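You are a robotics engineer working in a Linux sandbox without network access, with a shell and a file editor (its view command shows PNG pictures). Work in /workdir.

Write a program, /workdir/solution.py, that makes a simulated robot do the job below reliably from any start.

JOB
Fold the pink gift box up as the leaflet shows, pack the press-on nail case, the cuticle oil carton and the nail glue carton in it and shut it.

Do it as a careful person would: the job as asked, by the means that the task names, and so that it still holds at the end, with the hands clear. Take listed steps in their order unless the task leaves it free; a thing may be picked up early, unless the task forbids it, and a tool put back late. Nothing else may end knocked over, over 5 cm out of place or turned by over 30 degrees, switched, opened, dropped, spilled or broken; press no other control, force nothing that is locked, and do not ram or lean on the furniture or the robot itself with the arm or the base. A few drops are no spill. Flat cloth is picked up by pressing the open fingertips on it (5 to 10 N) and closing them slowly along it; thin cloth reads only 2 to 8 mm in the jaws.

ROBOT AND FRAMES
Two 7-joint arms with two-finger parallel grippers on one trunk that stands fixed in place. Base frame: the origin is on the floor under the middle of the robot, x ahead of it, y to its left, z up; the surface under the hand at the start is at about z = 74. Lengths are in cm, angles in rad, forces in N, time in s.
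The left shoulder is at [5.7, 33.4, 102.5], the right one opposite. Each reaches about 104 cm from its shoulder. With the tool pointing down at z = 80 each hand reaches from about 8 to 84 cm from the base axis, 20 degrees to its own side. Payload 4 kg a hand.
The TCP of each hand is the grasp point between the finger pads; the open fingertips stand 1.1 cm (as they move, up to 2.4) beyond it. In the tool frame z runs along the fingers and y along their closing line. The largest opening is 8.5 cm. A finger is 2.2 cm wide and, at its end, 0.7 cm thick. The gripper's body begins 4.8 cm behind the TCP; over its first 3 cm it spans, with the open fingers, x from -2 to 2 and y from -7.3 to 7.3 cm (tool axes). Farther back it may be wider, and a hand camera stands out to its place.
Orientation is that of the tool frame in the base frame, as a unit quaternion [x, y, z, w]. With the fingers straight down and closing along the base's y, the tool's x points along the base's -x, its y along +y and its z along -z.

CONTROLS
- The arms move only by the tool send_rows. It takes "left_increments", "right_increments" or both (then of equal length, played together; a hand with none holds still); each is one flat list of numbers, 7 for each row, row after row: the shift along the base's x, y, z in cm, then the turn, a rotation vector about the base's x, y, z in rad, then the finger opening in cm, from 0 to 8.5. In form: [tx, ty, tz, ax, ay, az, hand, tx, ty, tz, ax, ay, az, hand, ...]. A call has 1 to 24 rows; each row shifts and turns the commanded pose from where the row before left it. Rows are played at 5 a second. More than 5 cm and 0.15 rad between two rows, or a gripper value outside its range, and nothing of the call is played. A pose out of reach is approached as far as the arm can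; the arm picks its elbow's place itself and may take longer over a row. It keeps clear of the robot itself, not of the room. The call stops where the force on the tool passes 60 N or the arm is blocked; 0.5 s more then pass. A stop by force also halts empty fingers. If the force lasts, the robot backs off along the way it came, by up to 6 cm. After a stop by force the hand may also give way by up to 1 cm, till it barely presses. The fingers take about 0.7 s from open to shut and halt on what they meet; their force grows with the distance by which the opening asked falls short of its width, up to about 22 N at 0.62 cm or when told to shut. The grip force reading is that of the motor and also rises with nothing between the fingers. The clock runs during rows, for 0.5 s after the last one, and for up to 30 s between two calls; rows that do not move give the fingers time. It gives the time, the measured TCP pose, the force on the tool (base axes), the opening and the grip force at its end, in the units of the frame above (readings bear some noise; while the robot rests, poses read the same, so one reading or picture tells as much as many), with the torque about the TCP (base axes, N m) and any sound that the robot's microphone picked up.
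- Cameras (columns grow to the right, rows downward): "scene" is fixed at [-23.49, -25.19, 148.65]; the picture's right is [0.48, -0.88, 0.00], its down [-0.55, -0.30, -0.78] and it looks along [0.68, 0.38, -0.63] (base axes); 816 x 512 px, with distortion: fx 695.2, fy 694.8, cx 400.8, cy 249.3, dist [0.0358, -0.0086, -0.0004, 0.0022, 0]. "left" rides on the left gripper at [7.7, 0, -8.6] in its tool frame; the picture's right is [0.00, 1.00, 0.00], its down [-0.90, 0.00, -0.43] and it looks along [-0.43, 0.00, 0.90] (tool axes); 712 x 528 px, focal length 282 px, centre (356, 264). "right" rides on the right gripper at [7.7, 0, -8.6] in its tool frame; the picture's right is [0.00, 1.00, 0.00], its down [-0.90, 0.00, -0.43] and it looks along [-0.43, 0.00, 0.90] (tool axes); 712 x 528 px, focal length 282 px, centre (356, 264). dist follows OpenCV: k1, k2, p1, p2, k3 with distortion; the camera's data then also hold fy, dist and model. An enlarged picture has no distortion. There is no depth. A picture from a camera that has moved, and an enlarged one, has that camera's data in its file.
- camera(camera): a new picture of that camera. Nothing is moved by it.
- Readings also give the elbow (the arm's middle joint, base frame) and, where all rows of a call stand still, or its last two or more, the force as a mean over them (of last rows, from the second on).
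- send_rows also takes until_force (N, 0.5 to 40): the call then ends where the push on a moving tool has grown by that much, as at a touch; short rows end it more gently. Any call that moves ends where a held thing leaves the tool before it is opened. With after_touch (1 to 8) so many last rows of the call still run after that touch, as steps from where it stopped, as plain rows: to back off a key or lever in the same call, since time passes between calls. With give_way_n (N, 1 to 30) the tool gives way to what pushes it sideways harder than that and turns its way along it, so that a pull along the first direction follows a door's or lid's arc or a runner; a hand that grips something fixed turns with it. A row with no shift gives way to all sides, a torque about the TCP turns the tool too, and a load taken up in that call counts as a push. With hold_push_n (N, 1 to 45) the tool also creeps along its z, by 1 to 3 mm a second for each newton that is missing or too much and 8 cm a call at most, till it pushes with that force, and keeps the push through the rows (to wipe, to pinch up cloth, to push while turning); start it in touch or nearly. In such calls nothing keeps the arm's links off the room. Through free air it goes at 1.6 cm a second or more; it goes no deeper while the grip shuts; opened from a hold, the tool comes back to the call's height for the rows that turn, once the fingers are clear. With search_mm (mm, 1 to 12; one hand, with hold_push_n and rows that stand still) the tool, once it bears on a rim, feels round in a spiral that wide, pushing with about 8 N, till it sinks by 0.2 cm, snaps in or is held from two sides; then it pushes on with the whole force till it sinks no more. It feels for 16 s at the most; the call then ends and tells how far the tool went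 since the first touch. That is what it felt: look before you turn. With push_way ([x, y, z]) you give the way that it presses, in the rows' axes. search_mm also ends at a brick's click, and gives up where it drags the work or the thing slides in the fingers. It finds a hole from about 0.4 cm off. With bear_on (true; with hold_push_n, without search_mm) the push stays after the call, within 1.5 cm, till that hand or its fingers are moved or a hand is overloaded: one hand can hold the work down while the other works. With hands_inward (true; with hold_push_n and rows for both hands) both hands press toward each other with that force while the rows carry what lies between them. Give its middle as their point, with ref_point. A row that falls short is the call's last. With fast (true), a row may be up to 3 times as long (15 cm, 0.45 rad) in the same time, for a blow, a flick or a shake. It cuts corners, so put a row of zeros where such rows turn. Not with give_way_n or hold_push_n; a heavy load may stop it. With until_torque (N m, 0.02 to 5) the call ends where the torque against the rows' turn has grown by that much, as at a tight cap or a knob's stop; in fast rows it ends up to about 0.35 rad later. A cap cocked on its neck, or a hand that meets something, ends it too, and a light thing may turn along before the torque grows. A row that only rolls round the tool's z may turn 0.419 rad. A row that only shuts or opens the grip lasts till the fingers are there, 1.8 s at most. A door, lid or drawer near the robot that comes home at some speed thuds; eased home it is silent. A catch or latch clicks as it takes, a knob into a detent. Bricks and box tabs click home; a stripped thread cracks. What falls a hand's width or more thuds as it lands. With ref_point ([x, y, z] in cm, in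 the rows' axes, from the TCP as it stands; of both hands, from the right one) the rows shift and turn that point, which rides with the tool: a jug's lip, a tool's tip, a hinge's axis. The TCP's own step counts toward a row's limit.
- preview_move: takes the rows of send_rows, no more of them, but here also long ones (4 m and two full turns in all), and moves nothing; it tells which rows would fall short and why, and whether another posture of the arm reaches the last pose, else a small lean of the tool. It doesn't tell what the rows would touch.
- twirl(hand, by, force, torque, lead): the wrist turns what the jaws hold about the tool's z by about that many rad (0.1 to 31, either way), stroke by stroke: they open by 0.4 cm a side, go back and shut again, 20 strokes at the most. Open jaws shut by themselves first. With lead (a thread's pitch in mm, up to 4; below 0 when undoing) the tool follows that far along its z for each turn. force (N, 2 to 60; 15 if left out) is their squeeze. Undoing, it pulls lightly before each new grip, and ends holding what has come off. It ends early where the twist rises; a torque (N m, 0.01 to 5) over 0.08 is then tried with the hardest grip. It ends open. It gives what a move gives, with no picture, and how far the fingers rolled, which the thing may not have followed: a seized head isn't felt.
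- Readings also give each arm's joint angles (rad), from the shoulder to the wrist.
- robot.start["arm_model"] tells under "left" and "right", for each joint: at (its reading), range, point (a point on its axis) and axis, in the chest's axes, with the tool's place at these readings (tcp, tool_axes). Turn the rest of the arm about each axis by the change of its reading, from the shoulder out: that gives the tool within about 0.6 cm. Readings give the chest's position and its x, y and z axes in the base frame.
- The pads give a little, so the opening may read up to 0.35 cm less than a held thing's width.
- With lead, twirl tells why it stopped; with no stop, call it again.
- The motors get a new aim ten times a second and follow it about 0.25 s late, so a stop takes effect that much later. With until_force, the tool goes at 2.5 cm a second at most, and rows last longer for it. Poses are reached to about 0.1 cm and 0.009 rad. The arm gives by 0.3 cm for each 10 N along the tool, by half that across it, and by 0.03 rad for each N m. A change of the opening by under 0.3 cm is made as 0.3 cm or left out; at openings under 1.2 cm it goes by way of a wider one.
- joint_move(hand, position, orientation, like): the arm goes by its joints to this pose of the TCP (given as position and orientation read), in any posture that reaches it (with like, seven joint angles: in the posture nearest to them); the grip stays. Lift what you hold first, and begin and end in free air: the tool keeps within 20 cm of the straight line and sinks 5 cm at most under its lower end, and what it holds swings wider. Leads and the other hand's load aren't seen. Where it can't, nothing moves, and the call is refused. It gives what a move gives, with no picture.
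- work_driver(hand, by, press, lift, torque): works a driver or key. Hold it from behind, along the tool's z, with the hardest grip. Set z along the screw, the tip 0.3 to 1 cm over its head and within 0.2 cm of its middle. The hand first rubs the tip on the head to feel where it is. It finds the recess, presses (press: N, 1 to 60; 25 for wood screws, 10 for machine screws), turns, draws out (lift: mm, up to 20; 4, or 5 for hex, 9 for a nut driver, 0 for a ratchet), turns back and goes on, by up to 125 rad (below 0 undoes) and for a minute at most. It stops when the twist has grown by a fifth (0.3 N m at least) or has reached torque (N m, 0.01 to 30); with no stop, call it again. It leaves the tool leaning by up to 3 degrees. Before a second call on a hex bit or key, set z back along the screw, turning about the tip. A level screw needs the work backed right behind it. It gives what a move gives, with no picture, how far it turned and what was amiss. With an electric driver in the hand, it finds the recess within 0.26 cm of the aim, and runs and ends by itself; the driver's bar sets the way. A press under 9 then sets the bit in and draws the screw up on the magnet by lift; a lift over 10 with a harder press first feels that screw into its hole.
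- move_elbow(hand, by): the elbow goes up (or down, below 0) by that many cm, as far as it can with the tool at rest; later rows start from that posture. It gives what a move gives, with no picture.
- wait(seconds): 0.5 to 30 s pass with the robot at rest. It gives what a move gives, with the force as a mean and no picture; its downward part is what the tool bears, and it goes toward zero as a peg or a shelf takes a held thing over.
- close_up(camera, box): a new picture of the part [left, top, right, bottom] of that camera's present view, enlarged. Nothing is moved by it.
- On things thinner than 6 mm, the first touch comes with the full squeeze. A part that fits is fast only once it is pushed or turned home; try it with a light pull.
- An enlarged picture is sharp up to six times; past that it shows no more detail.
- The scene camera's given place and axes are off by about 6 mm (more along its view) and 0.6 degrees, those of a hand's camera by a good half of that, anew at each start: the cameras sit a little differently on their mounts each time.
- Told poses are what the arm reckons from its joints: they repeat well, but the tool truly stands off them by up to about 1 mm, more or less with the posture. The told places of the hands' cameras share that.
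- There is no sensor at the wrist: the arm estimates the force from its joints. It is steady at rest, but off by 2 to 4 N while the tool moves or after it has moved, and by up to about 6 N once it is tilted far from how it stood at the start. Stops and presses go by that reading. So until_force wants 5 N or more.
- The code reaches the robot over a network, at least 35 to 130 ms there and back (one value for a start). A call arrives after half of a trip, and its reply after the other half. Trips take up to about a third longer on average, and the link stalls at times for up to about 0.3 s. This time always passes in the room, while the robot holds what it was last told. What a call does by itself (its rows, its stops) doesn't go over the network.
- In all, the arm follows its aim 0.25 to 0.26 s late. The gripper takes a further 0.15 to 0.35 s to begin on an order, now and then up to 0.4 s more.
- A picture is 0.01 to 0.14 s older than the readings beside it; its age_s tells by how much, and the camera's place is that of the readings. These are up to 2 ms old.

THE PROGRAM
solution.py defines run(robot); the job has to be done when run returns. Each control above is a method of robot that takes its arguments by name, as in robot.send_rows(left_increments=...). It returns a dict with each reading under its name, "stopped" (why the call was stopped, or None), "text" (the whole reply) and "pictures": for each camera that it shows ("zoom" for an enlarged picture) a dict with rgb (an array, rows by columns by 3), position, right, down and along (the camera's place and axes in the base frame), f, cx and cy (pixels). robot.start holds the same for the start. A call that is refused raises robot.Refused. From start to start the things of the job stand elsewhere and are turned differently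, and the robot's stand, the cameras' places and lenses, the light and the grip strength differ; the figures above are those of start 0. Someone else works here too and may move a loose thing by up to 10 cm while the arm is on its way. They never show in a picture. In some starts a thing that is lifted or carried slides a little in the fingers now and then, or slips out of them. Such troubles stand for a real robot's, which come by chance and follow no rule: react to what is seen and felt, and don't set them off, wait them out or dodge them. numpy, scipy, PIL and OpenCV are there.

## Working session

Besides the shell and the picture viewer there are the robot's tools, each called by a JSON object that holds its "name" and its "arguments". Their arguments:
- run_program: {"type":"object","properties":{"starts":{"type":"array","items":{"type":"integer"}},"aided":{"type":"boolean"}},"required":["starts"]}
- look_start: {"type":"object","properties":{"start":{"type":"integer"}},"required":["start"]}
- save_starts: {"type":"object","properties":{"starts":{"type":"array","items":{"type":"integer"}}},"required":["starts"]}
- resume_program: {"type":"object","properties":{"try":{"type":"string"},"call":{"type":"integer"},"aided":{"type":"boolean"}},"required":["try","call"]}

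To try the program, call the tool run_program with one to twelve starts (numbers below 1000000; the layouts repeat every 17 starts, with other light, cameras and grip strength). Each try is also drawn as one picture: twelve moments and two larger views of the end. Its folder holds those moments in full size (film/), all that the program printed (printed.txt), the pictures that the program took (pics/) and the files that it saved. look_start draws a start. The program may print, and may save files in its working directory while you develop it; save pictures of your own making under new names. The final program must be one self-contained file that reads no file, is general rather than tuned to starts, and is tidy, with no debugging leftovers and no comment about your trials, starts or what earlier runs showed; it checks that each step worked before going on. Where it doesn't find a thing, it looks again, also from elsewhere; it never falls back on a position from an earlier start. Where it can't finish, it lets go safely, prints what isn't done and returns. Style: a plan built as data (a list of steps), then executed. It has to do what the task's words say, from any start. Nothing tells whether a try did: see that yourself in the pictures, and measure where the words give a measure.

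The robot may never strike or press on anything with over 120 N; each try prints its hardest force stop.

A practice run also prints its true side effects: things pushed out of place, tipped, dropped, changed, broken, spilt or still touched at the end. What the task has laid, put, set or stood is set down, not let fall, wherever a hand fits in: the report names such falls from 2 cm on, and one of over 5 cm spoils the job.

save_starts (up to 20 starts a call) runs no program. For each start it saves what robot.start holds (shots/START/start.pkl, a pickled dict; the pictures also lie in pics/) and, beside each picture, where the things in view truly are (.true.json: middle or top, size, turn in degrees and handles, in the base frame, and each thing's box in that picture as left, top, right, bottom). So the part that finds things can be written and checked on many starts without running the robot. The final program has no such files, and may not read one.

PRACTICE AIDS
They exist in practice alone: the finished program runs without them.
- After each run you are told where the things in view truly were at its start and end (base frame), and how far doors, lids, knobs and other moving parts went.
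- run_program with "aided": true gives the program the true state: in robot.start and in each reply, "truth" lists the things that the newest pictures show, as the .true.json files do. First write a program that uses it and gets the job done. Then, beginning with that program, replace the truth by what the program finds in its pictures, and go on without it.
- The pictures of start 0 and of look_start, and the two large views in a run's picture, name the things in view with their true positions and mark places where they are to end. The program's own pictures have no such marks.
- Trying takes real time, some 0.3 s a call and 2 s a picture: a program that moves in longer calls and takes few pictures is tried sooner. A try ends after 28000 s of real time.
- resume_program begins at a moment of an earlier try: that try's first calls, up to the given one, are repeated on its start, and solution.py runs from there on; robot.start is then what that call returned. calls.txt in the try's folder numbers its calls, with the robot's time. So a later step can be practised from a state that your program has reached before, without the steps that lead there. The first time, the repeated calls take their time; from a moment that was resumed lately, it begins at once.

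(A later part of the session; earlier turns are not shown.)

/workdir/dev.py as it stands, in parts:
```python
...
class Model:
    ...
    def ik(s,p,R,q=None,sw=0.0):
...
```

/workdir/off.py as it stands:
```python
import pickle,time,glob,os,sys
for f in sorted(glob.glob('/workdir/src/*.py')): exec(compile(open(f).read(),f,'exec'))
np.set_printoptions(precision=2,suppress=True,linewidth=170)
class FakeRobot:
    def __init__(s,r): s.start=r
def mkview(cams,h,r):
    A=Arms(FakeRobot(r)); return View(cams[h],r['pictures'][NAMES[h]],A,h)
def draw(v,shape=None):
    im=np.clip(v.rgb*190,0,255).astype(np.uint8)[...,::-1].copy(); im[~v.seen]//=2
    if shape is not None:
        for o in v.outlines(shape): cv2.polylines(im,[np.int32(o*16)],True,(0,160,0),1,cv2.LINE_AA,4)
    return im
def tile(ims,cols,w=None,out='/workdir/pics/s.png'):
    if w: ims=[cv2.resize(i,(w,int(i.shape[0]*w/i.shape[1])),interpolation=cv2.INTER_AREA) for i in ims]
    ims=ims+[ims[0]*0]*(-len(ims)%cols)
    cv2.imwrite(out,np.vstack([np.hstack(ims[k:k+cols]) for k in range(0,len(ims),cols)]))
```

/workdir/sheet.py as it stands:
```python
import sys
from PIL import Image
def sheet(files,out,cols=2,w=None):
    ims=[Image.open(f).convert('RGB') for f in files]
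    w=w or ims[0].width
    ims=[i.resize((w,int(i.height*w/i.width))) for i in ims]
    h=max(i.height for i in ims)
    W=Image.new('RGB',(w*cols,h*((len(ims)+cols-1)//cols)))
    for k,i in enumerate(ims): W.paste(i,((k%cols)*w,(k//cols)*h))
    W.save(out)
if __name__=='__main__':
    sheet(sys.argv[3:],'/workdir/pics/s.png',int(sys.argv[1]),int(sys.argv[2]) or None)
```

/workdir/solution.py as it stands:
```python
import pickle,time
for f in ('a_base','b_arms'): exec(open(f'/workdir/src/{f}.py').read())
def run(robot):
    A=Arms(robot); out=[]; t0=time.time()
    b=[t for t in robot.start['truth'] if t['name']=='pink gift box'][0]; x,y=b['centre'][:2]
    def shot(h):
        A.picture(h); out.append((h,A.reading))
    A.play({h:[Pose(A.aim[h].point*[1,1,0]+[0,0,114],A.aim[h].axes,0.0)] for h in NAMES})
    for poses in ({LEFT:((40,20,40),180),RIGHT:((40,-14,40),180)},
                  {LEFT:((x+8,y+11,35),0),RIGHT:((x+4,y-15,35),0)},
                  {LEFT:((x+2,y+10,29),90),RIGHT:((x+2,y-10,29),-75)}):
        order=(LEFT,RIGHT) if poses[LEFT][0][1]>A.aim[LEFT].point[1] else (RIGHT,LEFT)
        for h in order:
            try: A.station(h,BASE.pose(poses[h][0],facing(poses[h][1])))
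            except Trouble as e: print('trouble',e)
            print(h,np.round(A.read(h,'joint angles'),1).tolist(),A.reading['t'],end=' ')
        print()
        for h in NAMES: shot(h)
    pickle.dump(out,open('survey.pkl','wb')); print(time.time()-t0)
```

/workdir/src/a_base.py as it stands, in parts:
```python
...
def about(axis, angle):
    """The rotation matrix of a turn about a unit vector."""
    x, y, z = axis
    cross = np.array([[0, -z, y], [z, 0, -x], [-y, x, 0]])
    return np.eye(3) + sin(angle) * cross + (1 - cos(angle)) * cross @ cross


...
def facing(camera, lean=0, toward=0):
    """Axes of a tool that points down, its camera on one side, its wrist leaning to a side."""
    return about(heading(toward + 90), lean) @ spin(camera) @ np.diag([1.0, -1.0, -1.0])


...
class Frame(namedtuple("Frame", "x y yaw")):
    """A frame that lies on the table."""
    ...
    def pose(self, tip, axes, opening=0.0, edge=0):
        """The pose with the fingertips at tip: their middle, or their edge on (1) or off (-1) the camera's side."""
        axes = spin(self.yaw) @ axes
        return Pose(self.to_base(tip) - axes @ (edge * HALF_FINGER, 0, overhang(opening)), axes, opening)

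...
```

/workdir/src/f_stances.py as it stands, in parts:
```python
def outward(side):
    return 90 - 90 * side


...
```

View /workdir/start0/pics/000_scene.png

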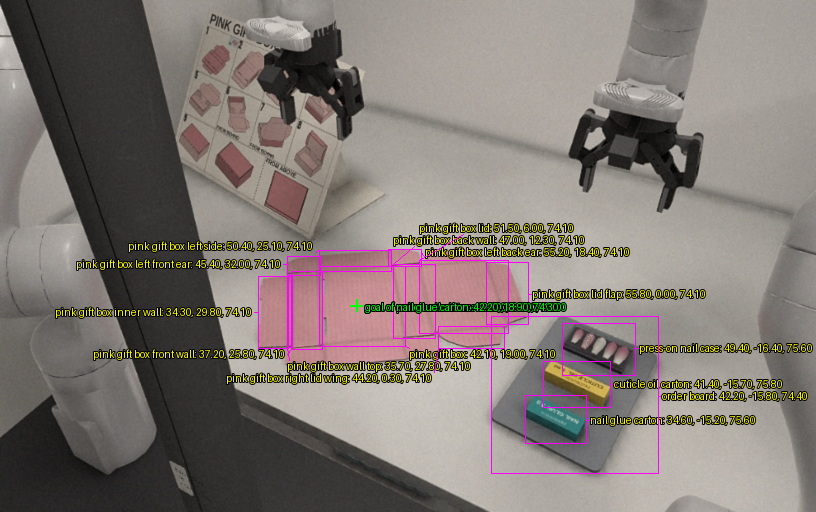

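```bash
cd /workdir; python lay.py; ls runs | tail -8; ls runs/047_start0 runs/046*; python - <<'E'
import json
for t in json.load(open('shots/0/pics/000_scene.true.json'))['things']:
    print({k:v for k,v in t.items() if k!='box'})
E
```

```text
042_start11
043_start11
044_start11
045_start11
046_start11
047_start0
047_start1
047_start7
runs/046_start11:
calls.txt
film
film.png
pics
printed.txt
solution.py

runs/047_start0:
calls.txt
film
film.png
pics
printed.txt
solution.py
survey.pkl
{'name': 'pink gift box', 'centre': [42.1, 19.0, 74.1], 'size': [16.3, 12.3, 0.3], 'yaw': -144.0, 'tilt': 0, 'foot_top_z': [74.0, 74.3]}
{'name': 'press-on nail case', 'centre': [49.4, -16.4, 75.6], 'size': [4.8, 8.8, 1.7], 'yaw': 175.0, 'tilt': 0, 'foot_top_z': [74.8, 76.5]}
{'name': 'pink gift box inside', 'top': [42.2, 18.9, 74.3], 'size': [13.6, 8.6], 'yaw': -144.0}
{'name': 'cuticle oil carton', 'centre': [41.4, -15.7, 75.8], 'size': [8.4, 2.2, 2.0], 'yaw': 85.0, 'tilt': 0, 'foot_top_z': [74.8, 76.8]}
{'name': 'nail glue carton', 'centre': [34.6, -15.2, 75.6], 'size': [7.0, 2.8, 1.7], 'yaw': 85.0, 'tilt': 0, 'foot_top_z': [74.8, 76.5]}
{'name': 'pink gift box left front ear', 'centre': [45.4, 32.0, 74.1], 'handles': [[43.5, 33.2, 74.1]], 'moves': 'turns', 'axis': [0.81, 0.59, 0.0], 'pivot': [47.1, 29.8, 74.1], 'now': -0.0, 'shut_open': [90.0, 0.0]}
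{'name': 'pink gift box left side', 'centre': [50.4, 25.1, 74.1], 'moves': 'turns', 'axis': [0.59, -0.81, 0.0], 'pivot': [48.7, 23.8, 74.1], 'now': 0.0, 'shut_open': [90.0, 0.0]}
{'name': 'order board', 'centre': [42.2, -15.8, 74.4], 'size': [15.0, 23.0, 0.8], 'yaw': 85.0, 'tilt': 0, 'foot_top_z': [74.0, 74.8]}
{'name': 'pink gift box front wall', 'centre': [37.2, 25.8, 74.1], 'moves': 'turns', 'axis': [0.81, 0.59, 0.0], 'pivot': [38.5, 24.0, 74.1], 'now': -0.0, 'shut_open': [90.0, 0.0]}
{'name': 'pink gift box wall top', 'centre': [35.7, 27.8, 74.1], 'moves': 'turns', 'axis': [0.81, 0.59, 0.0], 'pivot': [35.9, 27.5, 74.1], 'now': -0.0, 'shut_open': [90.0, 0.0]}
{'name': 'pink gift box inner wall', 'centre': [34.3, 29.8, 74.1], 'handles': [[33.5, 30.8, 74.1]], 'moves': 'turns', 'axis': [0.81, 0.59, 0.0], 'pivot': [35.5, 28.1, 74.1], 'now': -0.0, 'shut_open': [90.0, 0.0]}
{'name': 'pink gift box left back ear', 'centre': [55.2, 18.4, 74.1], 'handles': [[55.6, 16.4, 74.1]], 'moves': 'turns', 'axis': [-0.81, -0.59, 0.0], 'pivot': [53.9, 20.4, 74.1], 'now': 0.0, 'shut_open': [90.0, 0.0]}
{'name': 'pink gift box lid flap', 'centre': [55.8, 0.0, 74.1], 'handles': [[56.4, -0.8, 74.1]], 'moves': 'turns', 'axis': [-0.81, -0.59, 0.0], 'pivot': [54.8, 1.4, 74.1], 'now': 0.0, 'shut_open': [90.0, 0.0]}
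{'name': 'pink gift box right lid wing', 'centre': [44.2, 0.3, 74.1], 'handles': [[43.8, -1.1, 74.1]], 'moves': 'turns', 'axis': [-0.59, 0.81, 0.0], 'pivot': [45.3, 1.4, 74.1], 'now': 0.0, 'shut_open': [90.0, 0.0]}
{'name': 'pink gift box back wall', 'centre': [47.0, 12.3, 74.1], 'moves': 'turns', 'axis': [-0.81, -0.59, 0.0], 'pivot': [45.7, 14.0, 74.1], 'now': -0.0, 'shut_open': [90.0, 0.0]}
{'name': 'pink gift box lid', 'centre': [51.5, 6.0, 74.1], 'moves': 'turns', 'axis': [-0.81, -0.59, 0.0], 'pivot': [48.2, 10.6, 74.1], 'now': -0.0, 'shut_open': [90.0, 0.0]}
```

View /workdir/pics/s.png

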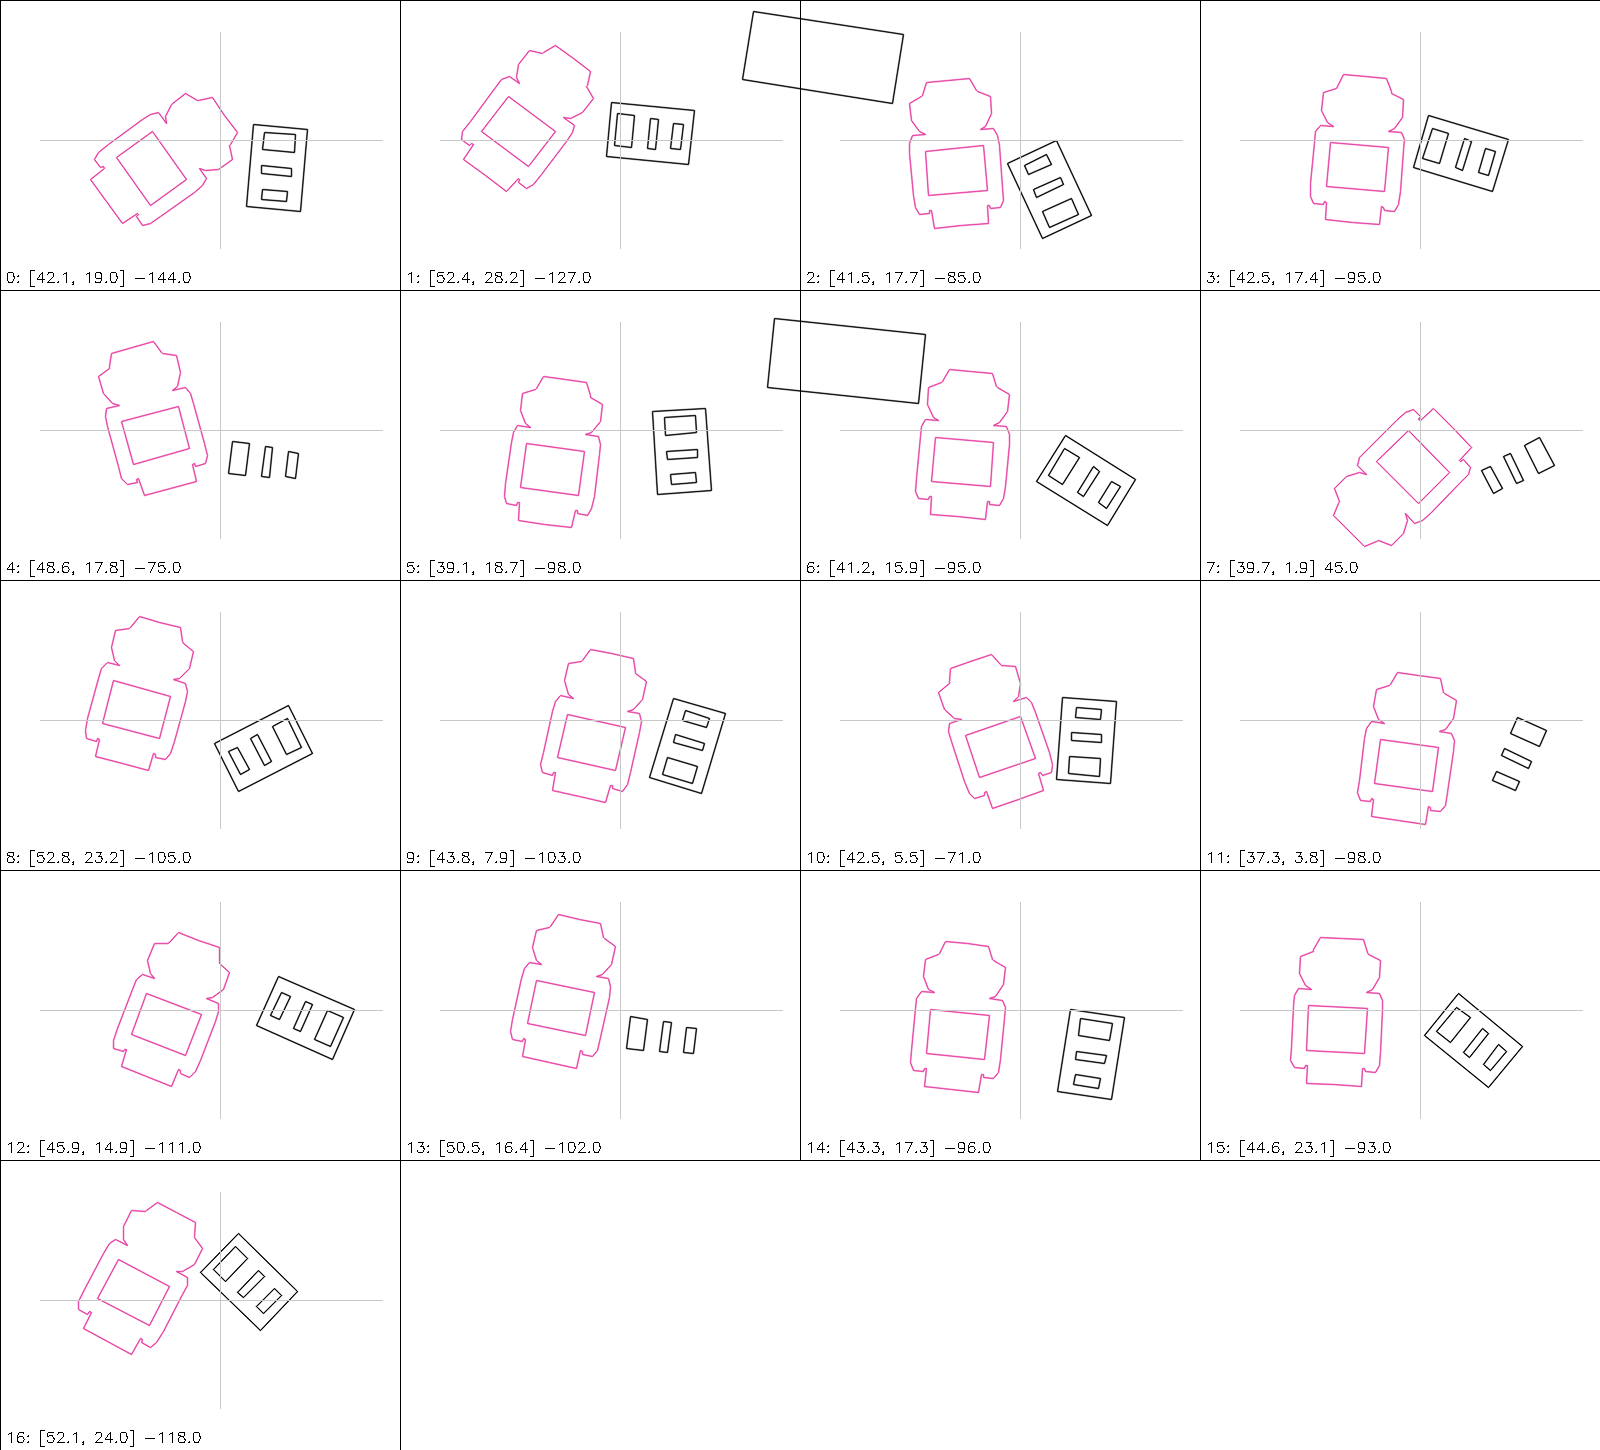

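```bash
cd /workdir; for d in runs/0[2-4]*; do echo "== $d $(grep -c . $d/calls.txt)"; grep -v "^from\|^import\|^sys\|^def run\|^exec" $d/solution.py | cut -c1-220 | tail -8; done | tail -150
```

```text
    hold(g,1,[1,0]); ear(g,-1,-1); ear(g,-1,1); nudge(g,-1); unhold(g,1); apart(); rebox(g); g.log('ears')
    curl(g); g.setbox(); roll(g); unhold(g,-1); apart(); g.zoom([0,0,2]); g.log('tray')
== runs/028_start11 85
    robot.camera(camera='right'); robot.camera(camera='left')
== runs/029_start11 101
    g=Rig(robot)
    def apart(): g.go(left=g.W([-13,0,14],O(-1,0,10,0)),right=g.W([13,0,14],O(1,0,10,0)))
    home(g); g.pic('scene')
    side(g,-1); unhold(g,1); apart(); g.pic('scene')
    side(g,1)
    ear(g,1,-1); ear(g,1,1); nudge(g,1); unhold(g,-1); apart()
    hold(g,1,[1,0]); ear(g,-1,-1); ear(g,-1,1); nudge(g,-1); unhold(g,1); apart(); rebox(g); g.log('ears')
    curl(g); g.setbox(); roll(g); apart(); g.zoom([0,0,2]); g.log('tray')
== runs/030_start11 125
    g=Rig(robot); g.grip={'left':0,'right':0}
    g.go(left=g.W([-8,14,14],O(-1,0,25,0)))
    hold2(g,-1,[-1,17.3],O(-1,0,25,20)); g.log('held','left')
    g.go(right=g.W([8,-9,12],O(1,0,10,0)))
    tilt(g)
    g.zoom([0,10,2],16)
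== runs/031_start11 108
    g=Rig(robot); g.grip={'left':0,'right':0}
    g.go(right=g.W([1,-8.3,8.7],RX(30)@O(1,0)))
    print(g.last['text'])
== runs/032_start11 125
    g=Rig(robot); g.grip={'left':0,'right':0}
    print(g.last['left_joint angles'],g.last['right_joint angles'])
    g.go(left=g.W([-8,14,14],O(-1,0,25,0)))
    hold2(g,-1,[-1,17.3],O(-1,0,25,20)); g.log('held','left')
    g.go(right=g.W([8,-6,12],O(1,90)))
    print(g.last['left_joint angles'],g.last['right_joint angles'])
    tilt(g)
    g.zoom([0,10,2],16)
== runs/033_start11 173
    g.go(right=g.W([13,15,12],O(1,0)))
    wing(g,1)
    unhold(g,-1); apart(g,17,12)
    wing(g,-1,holder=lambda:hold2(g,1,[1,17.3],O(1,0,25,0)))
    unhold(g,1); apart(g,17,12)
    g.go(left=g.W([-6,24,10],O(-1,90)))
    flap(g,-1,holder=lambda:hold2(g,1,[1.5,14],O(1,0,25,-20)),X=1.5)
    g.zoom([0,10,2],16)
== runs/034_start11 179
    g.go(right=g.W([13,15,12],O(1,0)))
    wing(g,1,holder=lambda:repress(g,'left'))
    unhold(g,-1); apart(g,17,12); lidframe(g)
    wing(g,-1,holder=lambda:hold2(g,1,[1,17.3],O(1,0,25,0)))
    unhold(g,1); apart(g,17,12); lidframe(g)
    g.go(left=g.W([-6,24,10],O(-1,90)))
    flap(g,-1,holder=lambda:hold2(g,1,[1.5,14],O(1,0,25,-20)),X=1.5,top=190)
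    g.zoom([0,10,2],16)
== runs/035_start11 200
    g=Rig(robot); g.grip={'left':0,'right':0}; lidframe(g)
    unhold(g,1); g.go(left=g.W([-8,21,12],O(-1,45))); apart(g,17,12); lidframe(g)
    wing(g,1,holder=lambda:hold3(g,-1,[-1,16.5],O(-1,0,25,0)))
    g.zoom([0,10,2],16)
== runs/036_start11 210
    g=Rig(robot); g.grip={'left':0,'right':0}; lidframe(g)
    g.log('start','right'); print(g.B.T@g.meas('right')[1], g.last['right_moment'])
    r=g.r.close_up(camera='right',box=[256,230,456,380])
    for i in range(8):
        g.shift('right',[0,0,0.08]); g.pic('scene'); g.log('up %.1f'%g.T['pink gift box right lid wing']['now'],'right')
        if i==2: g.r.close_up(camera='right',box=[256,230,456,380])
== runs/037_start11 235
    P=lambda r,z:g.W([7.7+r,17.3,z],R,0,off)
    go=lambda poses,**k:g.path(**{h:poses},**k)
    for ov,da,dz in ((0.55,4,0.04),(0.55,1.5,0.04),(0.9,4,0.04),(0.9,1.5,0.04),(0.3,1.5,0.04),(1.2,4,0.04),(0.9,4,0.14),(0.9,4,-0.1),(0.7,2,0.04)):
        go([P(4.4,0.6),P(4.4,2),P(2,2),P(2,0.2),P(2,2),P(4.4,2),P(4.4,0.5)]); go([P(4.4,z0+dz)],step=0.3,still=1)
        L=3.45-ov
        go([P(L,z0+dz)],step=0.3,still=1); F=g.F(h); t=g.tip(h,off=off)
        go([P(L*cd(a),z0+dz+L*sd(a)) for a in np.arange(da,12.1,da)]); g.pic('scene')
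        print(ov,da,dz,F,t,'->',g.T['pink gift box right lid wing']['now'],g.F(h),g.boxd())
== runs/038_start11 203
    g=Rig(robot); g.grip={'left':0,'right':0}; lidframe(g)
    unhold(g,1); g.go(left=g.W([-8,21,12],O(-1,45))); apart(g,17,12); lidframe(g)
    wing(g,1,holder=lambda:hold3(g,-1,[-1,16.5],O(-1,0,25,0)))
    g.zoom([0,10,2],16)
== runs/039_start11 257
    g=Rig(robot); g.grip={'left':0,'right':0}; lidframe(g)
    g.go(right=g.W([13,12,16],O(1,45)))
    tipback(g); rebox(g)
    g.go(left=g.W([-6,20,22],O(-1,90)),right=g.W([10,-5,14],O(1,20,15,0)))
    close(g)
== runs/040_start11 257
    g.go(left=g.W([-6,24,10],O(-1,90)))
    flap(g,-1,holder=lambda:hold3(g,1,[1.5,14],O(1,0,25,-20)),X=1.5,top=104)
    unhold(g,1); g.go(left=g.W([-8,21,12],O(-1,45))); apart(g,17,12); lidframe(g)
    wing(g,1,top=161,holder=lambda:hold3(g,-1,[-1,16.5],O(-1,0,25,0)))
    g.go(right=g.W([13,12,16],O(1,45)))
    tipback(g); rebox(g); g.log=log
    g.go(left=g.W([-6,20,22],O(-1,90)),right=g.W([4,-6,12],O(1,90,15,-80))); g.log('ready')
    close(g)
== runs/041_start11 186
    g=Rig(robot); g.grip={'left':0,'right':0}; lidframe(g)
    unhold(g,1); apart(g,17,12); lidframe(g)
    g.go(left=g.W([-6,24,10],O(-1,90)))
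    flap(g,-1,holder=lambda:hold3(g,1,[0.3,14],O(1,0,25,-20)),X=0.3,top=104)
    unhold(g,1); g.go(left=g.W([-8,21,12],O(-1,45))); apart(g,17,12); lidframe(g)
    wing(g,1,top=161,holder=lambda:hold3(g,-1,[-1,17.3],O(-1,0,25,0)))
== runs/042_start11 254
    g=Rig(robot); g.grip={'left':0,'right':0}; lidframe(g)
    wing(g,1,top=161,holder=lambda:0)
    log=g.log; g.log=lambda t,*h: None
    g.go(right=g.W([13,12,16],O(1,45)))
    tipback(g); rebox(g); g.log=log
    g.go(left=g.W([-6,20,22],O(-1,90)),right=g.W([4,-6,12],O(1,90,15,-80))); g.log('ready')
    close(g)
== runs/043_start11 254
    g=Rig(robot); g.grip={'left':0,'right':0}; g.ang()
    close(g)
== runs/044_start11 292
    g=Rig(robot); g.grip={'left':0,'right':3}; g.ang()
    g.go(left=g.W([-16,0,18],O(-1,0,10,0)),right=g.W([18,0,18],O(1,90),3))
    g.pic('scene')
    for n,u in zip(ITEMS,(0.3,0.3,0.3)): pack(g,n,u)
    g.go(right=g.W([8,-2,14],O(1,90)));g.setbox(); g.zoom([0,0,2],10)
    close(g)
== runs/045_start11 261
    g=Rig(robot); g.grip={'left':0,'right':0}; g.ang()
    close(g)
== runs/046_start11 230
    g=Rig(robot); g.grip={'left':0,'right':0}; g.ang()
    close(g)
== runs/047_start0 13
        order=(LEFT,RIGHT) if poses[LEFT][0][1]>A.aim[LEFT].point[1] else (RIGHT,LEFT)
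        for h in order:
            try: A.station(h,BASE.pose(poses[h][0],facing(poses[h][1])))
            except Trouble as e: print('trouble',e)
            print(h,np.round(A.read(h,'joint angles'),1).tolist(),A.reading['t'],end=' ')
        print()
        for h in NAMES: shot(h)
    pickle.dump(out,open('survey.pkl','wb')); print(time.time()-t0)
== runs/047_start1 13
        order=(LEFT,RIGHT) if poses[LEFT][0][1]>A.aim[LEFT].point[1] else (RIGHT,LEFT)
        for h in order:
            try: A.station(h,BASE.pose(poses[h][0],facing(poses[h][1])))
            except Trouble as e: print('trouble',e)
            print(h,np.round(A.read(h,'joint angles'),1).tolist(),A.reading['t'],end=' ')
        print()
        for h in NAMES: shot(h)
    pickle.dump(out,open('survey.pkl','wb')); print(time.time()-t0)
== runs/047_start7 13
        order=(LEFT,RIGHT) if poses[LEFT][0][1]>A.aim[LEFT].point[1] else (RIGHT,LEFT)
        for h in order:
            try: A.station(h,BASE.pose(poses[h][0],facing(poses[h][1])))
            except Trouble as e: print('trouble',e)
            print(h,np.round(A.read(h,'joint angles'),1).tolist(),A.reading['t'],end=' ')
        print()
        for h in NAMES: shot(h)
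    pickle.dump(out,open('survey.pkl','wb')); print(time.time()-t0)
```

```bash
cd /workdir; cut -c1-200 runs/029_start11/printed.txt | head -60; grep -h "tilt\|held" runs/032_start11/printed.txt | cut -c1-200; cat runs/046_start11/printed.txt | cut -c1-200; head -c 600 runs/047_start0/calls.txt
```

```text
#12 push l[-13.57,-0.04,-0.01] F[-11.5,0.5,3.9] |  | box 0.0,0.0,0.1,0 t0
#13 a70 l[-10.33,-0.01,3.69] F[-2.6,-0.1,1.0] | Ls=77 | box 0.1,0.0,0.1,0 t0
#15 over l[-6.26,-0.03,1.35] F[-2.7,-2.1,9.0] | Ls=154 Lfe=-56 Lbe=-56 | box 0.0,0.0,0.1,0 t0
#16 side done l[-13.05,-0.10,7.75] F[1.8,1.5,-0.4] | Ls=86 Lfe=-26 Lbe=-26 | box 0.0,0.0,0.1,0 t0
#27 push r[13.56,-0.09,0.03] F[12.6,-0.7,6.3] |  | box 0.0,0.0,0.1,0 t0
#28 a70 r[10.52,-0.08,3.68] F[4.7,-1.3,2.0] | Rs=75 | box 0.0,0.0,0.1,0 t0
#30 over r[6.32,-0.06,1.36] F[6.4,-2.9,7.9] | Rs=155 Rfe=-61 Rbe=-61 | box 0.0,0.0,0.1,0 t0
#31 side done r[13.14,-0.06,7.74] F[1.2,-0.7,1.0] | Rs=87 Rfe=-28 Rbe=-29 | box 0.0,0.0,0.1,0 t0
#34 ear over r[4.90,-3.58,1.67] F[1.2,-1.5,1.4] | Rs=80 Rfe=145 | box -0.0,0.1,0.1,0 t0
#35 ear done r[6.31,-9.59,7.62] F[0.1,-2.0,0.2] | Rs=79 Rfe=83 | box -0.0,0.1,0.1,0 t0
#38 ear over r[5.06,3.63,1.67] F[1.3,0.9,1.2] | Rs=81 Rbe=146 | box -0.0,0.1,0.1,0 t0
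#39 ear done r[6.45,9.67,7.68] F[0.6,-0.4,0.1] | Rs=78 Rbe=84 | box -0.0,0.1,0.1,0 t0
#41 nudge r[9.31,-0.04,2.53] F[5.5,-1.1,2.5] | Rs=92 | box -0.0,0.1,0.1,0 t0
#42 nudged r[11.58,-0.08,7.80] F[2.2,0.3,0.1] | Rs=88 | box 0.1,0.1,0.1,0 t0
#51 ear over l[-5.04,-3.58,1.55] F[0.3,-0.3,-0.1] | Ls=80 Lfe=146 | box -0.0,0.1,0.1,0 t0
#52 ear done l[-6.47,-9.69,7.57] F[-0.4,-0.5,-0.7] | Ls=78 Lfe=84 | box -0.0,0.1,0.1,0 t0
#55 ear over l[-4.92,3.65,1.55] F[0.1,1.5,-0.9] | Ls=81 Lbe=145 | box -0.0,0.1,0.1,0 t0
#56 ear done l[-6.37,9.65,7.62] F[0.3,-0.3,-1.1] | Ls=78 Lbe=83 | box -0.0,0.1,0.1,0 t0
#58 nudge l[-9.28,0.05,2.51] F[-4.6,-0.6,0.5] | Ls=92 | box -0.0,0.1,0.1,0 t0
#59 nudged l[-11.57,0.06,7.81] F[2.0,-0.6,0.3] | Ls=87 | box -0.0,0.1,0.1,0 t0
#62 ears |  | box 0.0,0.0,0.1,0 t0
#68 held gap 7.6 l[-2.07,0.15,0.63] F[-4.0,-3.7,26.0] |  | box 0.0,0.0,0.1,0 t0
#70 push r[2.06,-16.36,0.04] F[3.5,-7.3,3.5] |  | box -0.0,0.1,0.1,0 t0
#71 a40 r[2.22,-15.66,2.21] F[4.8,-10.4,3.2] | fw=7 wt=8 iw=7 | box 0.0,0.4,0.1,1 t0
#72 in r[2.05,-12.53,4.03] F[0.7,-2.9,3.3] | fw=5 wt=54 iw=16 | box 0.0,0.6,0.1,1 t0
holder shift 0.5323955563487272
#74 wall gap 3.9 r[1.97,-4.17,5.88] F[0.1,-0.8,3.7] | Ls=85 Rs=85 Lfe=89 Rfe=89 fw=87 wt=52 iw=13 | box 0.1,0.6,0.1,1 t0
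#75 rel gap 12.3 r[2.03,-15.07,7.61] F[3.1,0.4,0.3] | Lfe=84 Rfe=83 fw=46 wt=27 iw=6 | box 0.1,0.6,0.1,1 t0
#78 over w5.02 f1.4 gap 2.0 r[4.45,-4.60,3.52] F[1.2,-1.2,6.6] | Ls=87 Rs=87 Lfe=98 Rfe=98 fw=91 wt=77 iw=19 | box 0.0,0.0,0.1,0 t0
#79 120 w3.91 f0.8 gap 1.1 r[4.47,-4.56,2.90] F[-0.3,-2.4,3.5] | Ls=90 Rs=90 Lfe=94 Rfe=93 wt=96 iw=17 | box 0.0,0.0,0.1,0 t0
#80 135 w3.46 f4.3 gap 0.5 r[4.52,-4.68,2.45] F[1.3,-1.6,2.6] | Lfe=92 Rfe=92 wt=98 iw=26 | box 0.0,0.0,0.1,0 t0
#81 147 w2.89 f4.2 gap 0.2 r[4.49,-4.98,2.19] F[2.2,-3.1,7.5] | iw=39 | box 0.0,0.0,0.1,0 t0
#82 158 w2.36 f4.0 gap 0.2 r[4.48,-5.25,1.81] F[2.0,-3.1,7.9] | Lfe=91 Rfe=91 iw=52 | box 0.0,0.0,0.1,0 t0
#83 pinch w2.13 f11.2 gap 0.2 r[4.47,-5.40,1.76] F[1.9,-0.9,7.4] | Lfe=90 Rfe=90 fw=90 iw=58 | box 0.0,0.0,0.1,0 t0
#86 other w6.0 f0.1 gap 1.4 l[-4.35,-4.73,0.70] F[0.1,0.6,0.4] | iw=59 | box 0.0,0.0,0.1,0 t0
#87 near w2.55 f4.4 gap 1.3 l[-4.32,-5.12,0.70] F[0.5,0.8,0.9] | wt=97 iw=60 | box 0.0,0.0,0.1,0 t0
#88 both w0.91 f20.5 gap 1.4 l[-4.35,-5.85,0.75] F[0.1,0.7,0.2] | Ls=89 wt=72 iw=109 | box -0.1,0.1,0.2,0 t0
#88 both w0.91 f22.7 gap 1.4 r[4.44,-5.80,1.75] F[1.9,-1.1,9.1] |  | box -0.1,0.1,0.2,0 t0
[]
#92 top w0.0 f18.7 gap 2.1 r[4.54,-5.75,4.86] F[1.7,0.7,1.3] |  | box -0.1,0.1,0.2,0 t0
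#93 loose w1.25 f0.1 gap 2.1 l[-4.35,-5.86,0.71] F[-0.3,0.4,-1.7] | wt=76 iw=103 | box -0.1,0.1,0.2,0 t0
#94 pressed w0.0 f15.9 gap 2.0 r[4.50,-5.58,4.63] F[6.7,0.7,24.5] | wt=90 iw=89 | box -0.1,0.1,0.1,0 t0 heard: click, click
[]
#95 tight w0.91 f25.2 gap 2.0 l[-4.36,-5.87,0.75] F[-0.5,1.5,-2.2] | wt=92 | box -0.1,0.1,0.2,0 t0
#98 off w3.04 f0.1 gap 1.9 l[-4.36,-5.90,8.84] F[0.9,1.0,-0.5] | iw=87 | box -0.1,0.1,0.2,0 t0
#101 tray |  | box -0.1,-0.0,0.2,0 t0
#5 held l[-0.94,17.39,0.62] F[-0.7,-4.0,19.1] | Ls=90 Rs=90 Rfe=90 Lbe=83 Rbe=84 wt=92 iw=87 | box -0.0,0.1,0.2,0 t0
#9 tilt 15 gap 12.8 r[0.99,-6.25,6.17] F[-0.0,-5.3,1.5] | Lfe=90 fw=91 bw=9 lid=5 | box 0.1,0.3,1.9,0 t13
#11 tilt 30 gap 12.4 r[0.97,-4.40,8.96] F[3.3,-7.9,4.3] | bw=24 | box 0.1,0.9,3.4,0 t28
#13 tilt 50 gap 9.5 r[0.92,-0.67,11.63] F[3.1,-6.2,4.4] | Lbe=86 bw=49 lid=0 | box 0.0,2.3,4.9,0 t49
#15 tilt 70 gap 6.4 r[0.92,3.64,12.97] F[-0.2,-1.2,4.0] | Lbe=88 bw=70 | box -0.0,4.1,5.9,0 t70
#17 tilt 85 gap 4.9 r[0.88,6.97,12.99] F[1.6,-1.7,6.3] | Lbe=89 Rbe=89 bw=84 | box 0.0,5.7,6.3,0 t84
#19 tilt 92 gap 4.6 r[0.88,8.53,12.75] F[2.5,-2.1,3.6] | Lbe=90 bw=91 | box 0.0,6.4,6.4,0 t92
#22 tilted r[1.02,-3.14,15.57] F[1.2,-1.7,0.2] | Lbe=86 fw=89 bw=44 | box 0.1,1.9,4.5,0 t44
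#2 bear r[0.99,-6.33,4.45] F[7.7,-1.8,23.8] | Lbe=85 | box 0.0,0.0,0.1,0 t0
#7 bear l[-0.78,5.80,4.72] F[-1.8,0.2,16.9] | Lbe=90 Rbe=90 bw=91 lid=61 Rw=90 | box -0.1,-0.0,0.1,0 t0
#8 flat gap 8.2 l[-0.78,5.80,4.72] F[-1.8,0.2,16.9] |  | box -0.1,-0.0,0.1,0 t0
#11 flap gap 5.3 r[1.05,-6.01,4.92] F[1.3,-3.3,1.5] | bw=88 lid=74 flap=102 | box -0.1,-0.0,0.1,0 t0
#13 A up gap 2.8 l[-0.77,6.07,4.56] F[1.3,5.2,25.4] | bw=86 lid=87 flap=90 | box 0.0,0.0,0.1,0 t0
#15 B off gap 3.1 r[5.15,-5.55,7.52] F[-0.6,-0.6,-2.6] | lid=90 flap=89 | box 0.0,0.0,0.1,0 t0
#17 bear r[5.03,-5.48,4.57] F[5.1,-0.8,20.7] | lid=93 flap=86 | box 0.0,0.0,0.1,0 t0
#18 B down gap 0.8 r[5.03,-5.48,4.57] F[5.1,-0.8,20.7] |  | box 0.0,0.0,0.1,0 t0
#20 A off gap 4.1 l[-1.25,8.08,1.72] F[0.1,-0.1,-0.8] | fw=90 | box -0.1,-0.0,0.1,0 t0
#22 back gap 3.4 l[-1.47,7.11,1.89] F[-1.4,7.0,-0.6] | bw=90 lid=91 flap=90 | box -0.2,-0.2,0.2,1 t1
#25 A away gap 3.1 l[-1.21,8.56,8.45] F[0.5,0.5,0.2] | bw=87 lid=93 flap=86 | box -0.2,-0.2,0.1,1 t0
#27 up gap 3.3 r[5.12,-5.35,7.28] F[1.9,-0.2,0.3] | fw=89 | box -0.2,-0.2,0.1,1 t0
#30 20s gap 13.6 l[-13.27,-0.48,14.51] F[1.3,-1.3,-0.8] |  | box -0.2,-0.2,0.1,1 t0
1 1.6 s send_rows
2 3.3 s joint_move
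3 6.5 s joint_move
4 6.7 s camera
5 6.8 s camera
6 15.6 s joint_move
7 26.0 s joint_move
8 26.1 s camera
9 26.2 s camera
10 30.9 s joint_move
11 36.5 s joint_move
12 36.6 s camera
13 36.7 s camera
```

```bash
cd /workdir; ls pics | head -50; ls runs/0{01,02,03,04}*/pics | head -30
```

```text
all0.png
all1.png
s.png
top.png
runs/002_start1/pics:
000_left.json
000_left.png
000_right.json
000_right.png
000_scene.json
000_scene.png
001_zoom.json
001_zoom.png
002_zoom.json
002_zoom.png
003_zoom.json
003_zoom.png
004_zoom.json
004_zoom.png
005_zoom.json
005_zoom.png
006_zoom.json
006_zoom.png

runs/003_start3/pics:
000_left.json
000_left.png
000_right.json
000_right.png
000_scene.json
000_scene.png
002_left.json
002_left.png
004_zoom.jsonls: cannot access 'runs/001*/pics': No such file or directory
```

```bash
cd /workdir; python sheet.py 3 520 runs/002_start1/pics/00[1-6]_zoom.png
```

```text
(no output)
```

View /workdir/pics/s.png

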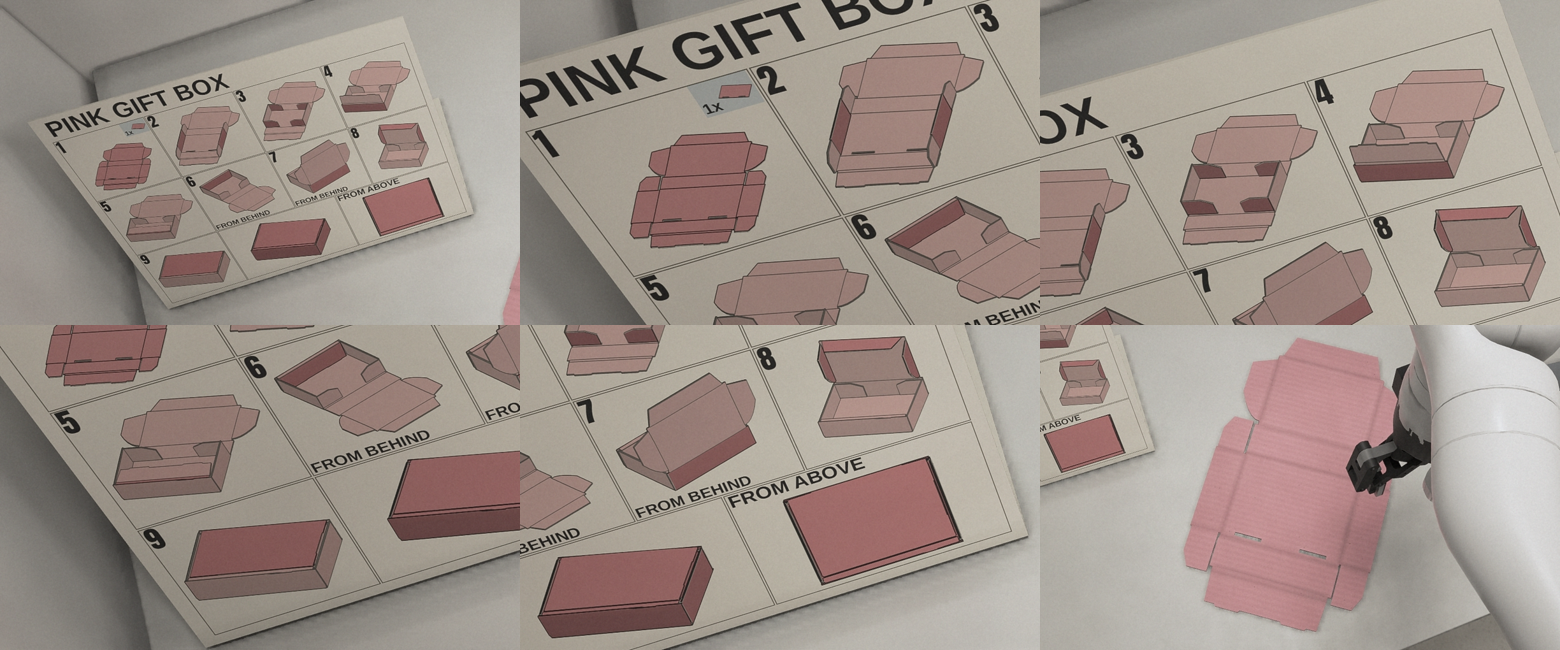

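```bash
cd /workdir; cat > t5.py <<'E'
from off import *
from dev import Model
S=pickle.load(open('shots/11/start.pkl','rb')); M={h:Model(S,NAMES[h]) for h in NAMES}
print(M[1].lim.T)
def margin(h,pose):
    best=(-9,None,None)
    for sw in (0,-0.4,0.4,-0.8,0.8):
        q=M[h].ik(pose.point,pose.axes,sw=sw)
        if q is None: continue
        m=np.min(np.minimum(q-M[h].lim[:,0],M[h].lim[:,1]-q))
        if m>best[0]+0.15: best=(m,sw,q)
    return best
if __name__=='__main__':
  for place in ((37.3,3.8,-98),(42,10,-90),(42,20,-90),(42,20,-75),(48,10,-90),(48,20,-90),(52,25,-90)):
    F=Frame(*place); print(place)
    for h in NAMES:
        o=outward(h); out=[]
        for y,z,lean in ((-16.8,4.5,20),(-16.8,4.5,8),(-7.5,3.5,25),(-5.5,1.5,0)):
            m,sw,q=margin(h,F.pose((4.5*h,y,z),about((1,0,0),lean)@facing(o,5,o)))
            out.append(f'{m:.2f}/{sw}'+(f' q4={q[3]:.1f} q7={q[6]:.1f}' if q is not None else ''))
        print('  ',NAMES[h],' | '.join(out))
E
python t5.py
```

```text
[[-3.05 -2.2  -3.05  0.03 -3.05 -2.04 -3.05]
 [ 3.05  2.2   3.05  2.53  3.05  2.04  3.05]]
(37.3, 3.8, -98)
   left -0.14/0 q4=2.7 q7=1.5 | -0.02/0 q4=2.6 q7=-3.0 | -0.06/0 q4=2.6 q7=1.4 | 0.33/0 q4=2.2 q7=-1.9
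   right 0.32/0 q4=2.2 q7=2.3 | 0.35/-0.4 q4=2.2 q7=2.5 | 0.31/0 q4=2.2 q7=2.2 | 0.49/0 q4=2.0 q7=-2.5
(42, 10, -90)
   left -0.18/0 q4=2.7 q7=1.4 | -0.04/0 q4=2.6 q7=-2.9 | -0.08/0 q4=2.6 q7=1.4 | 0.34/0 q4=2.2 q7=-1.8
   right 0.41/0 q4=2.1 q7=2.6 | 0.48/0.4 q4=2.1 q7=-2.4 | 0.47/0 q4=2.1 q7=2.5 | 0.71/0 q4=1.8 q7=-2.3
(42, 20, -90)
   left -0.46/0 q4=3.0 q7=-2.0 | -0.21/0 q4=2.7 q7=-2.4 | -0.27/0 q4=2.8 q7=-1.8 | 0.23/0 q4=2.3 q7=-1.5
   right 0.67/-0.8 q4=1.8 q7=2.4 | 0.79/0.8 q4=1.7 q7=-2.2 | 0.67/0.8 q4=1.8 q7=-2.4 | 1.05/0.8 q4=1.5 q7=-1.9
(42, 20, -75)
   left -0.26/0 q4=2.8 q7=1.2 | -0.15/0 q4=2.7 q7=2.1 | -0.20/0 q4=2.7 q7=1.2 | 0.19/0 q4=2.3 q7=-1.8
   right 0.37/-0.4 q4=2.0 q7=2.7 | 0.66/0.4 q4=1.9 q7=-2.1 | 0.62/0.8 q4=1.9 q7=-1.6 | 1.07/0.4 q4=1.5 q7=-1.9
(48, 10, -90)
   left -0.07/0 q4=2.6 q7=1.6 | 0.10/0 q4=2.4 q7=-2.3 | 0.06/0 q4=2.5 q7=1.6 | 0.51/0 q4=2.0 q7=-1.8
   right 0.48/-0.4 q4=2.1 q7=2.5 | 0.56/0.4 q4=2.0 q7=-2.3 | 0.55/-0.4 q4=2.0 q7=2.5 | 0.79/0 q4=1.6 q7=-2.3
(48, 20, -90)
   left -0.26/0 q4=2.8 q7=-1.8 | -0.04/0 q4=2.6 q7=-1.2 | -0.08/0 q4=2.6 q7=-1.8 | 0.42/0 q4=2.1 q7=-1.5
   right 0.70/0.8 q4=1.8 q7=-2.4 | 0.87/0.8 q4=1.7 q7=-2.1 | 0.82/0.8 q4=1.7 q7=-2.2 | 0.92/0.4 q4=1.3 q7=-2.1
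(52, 25, -90)
   left -0.17/0 q4=2.7 q7=-1.8 | 0.06/0 q4=2.5 q7=-1.1 | 0.02/0 q4=2.5 q7=-1.8 | 0.54/0 q4=2.0 q7=-1.4
   right 0.69/0.8 q4=1.5 q7=-2.4 | 0.88/0.8 q4=1.4 q7=-2.2 | 0.77/0.8 q4=1.4 q7=-2.3 | 0.83/0.4 q4=1.0 q7=-2.2
```

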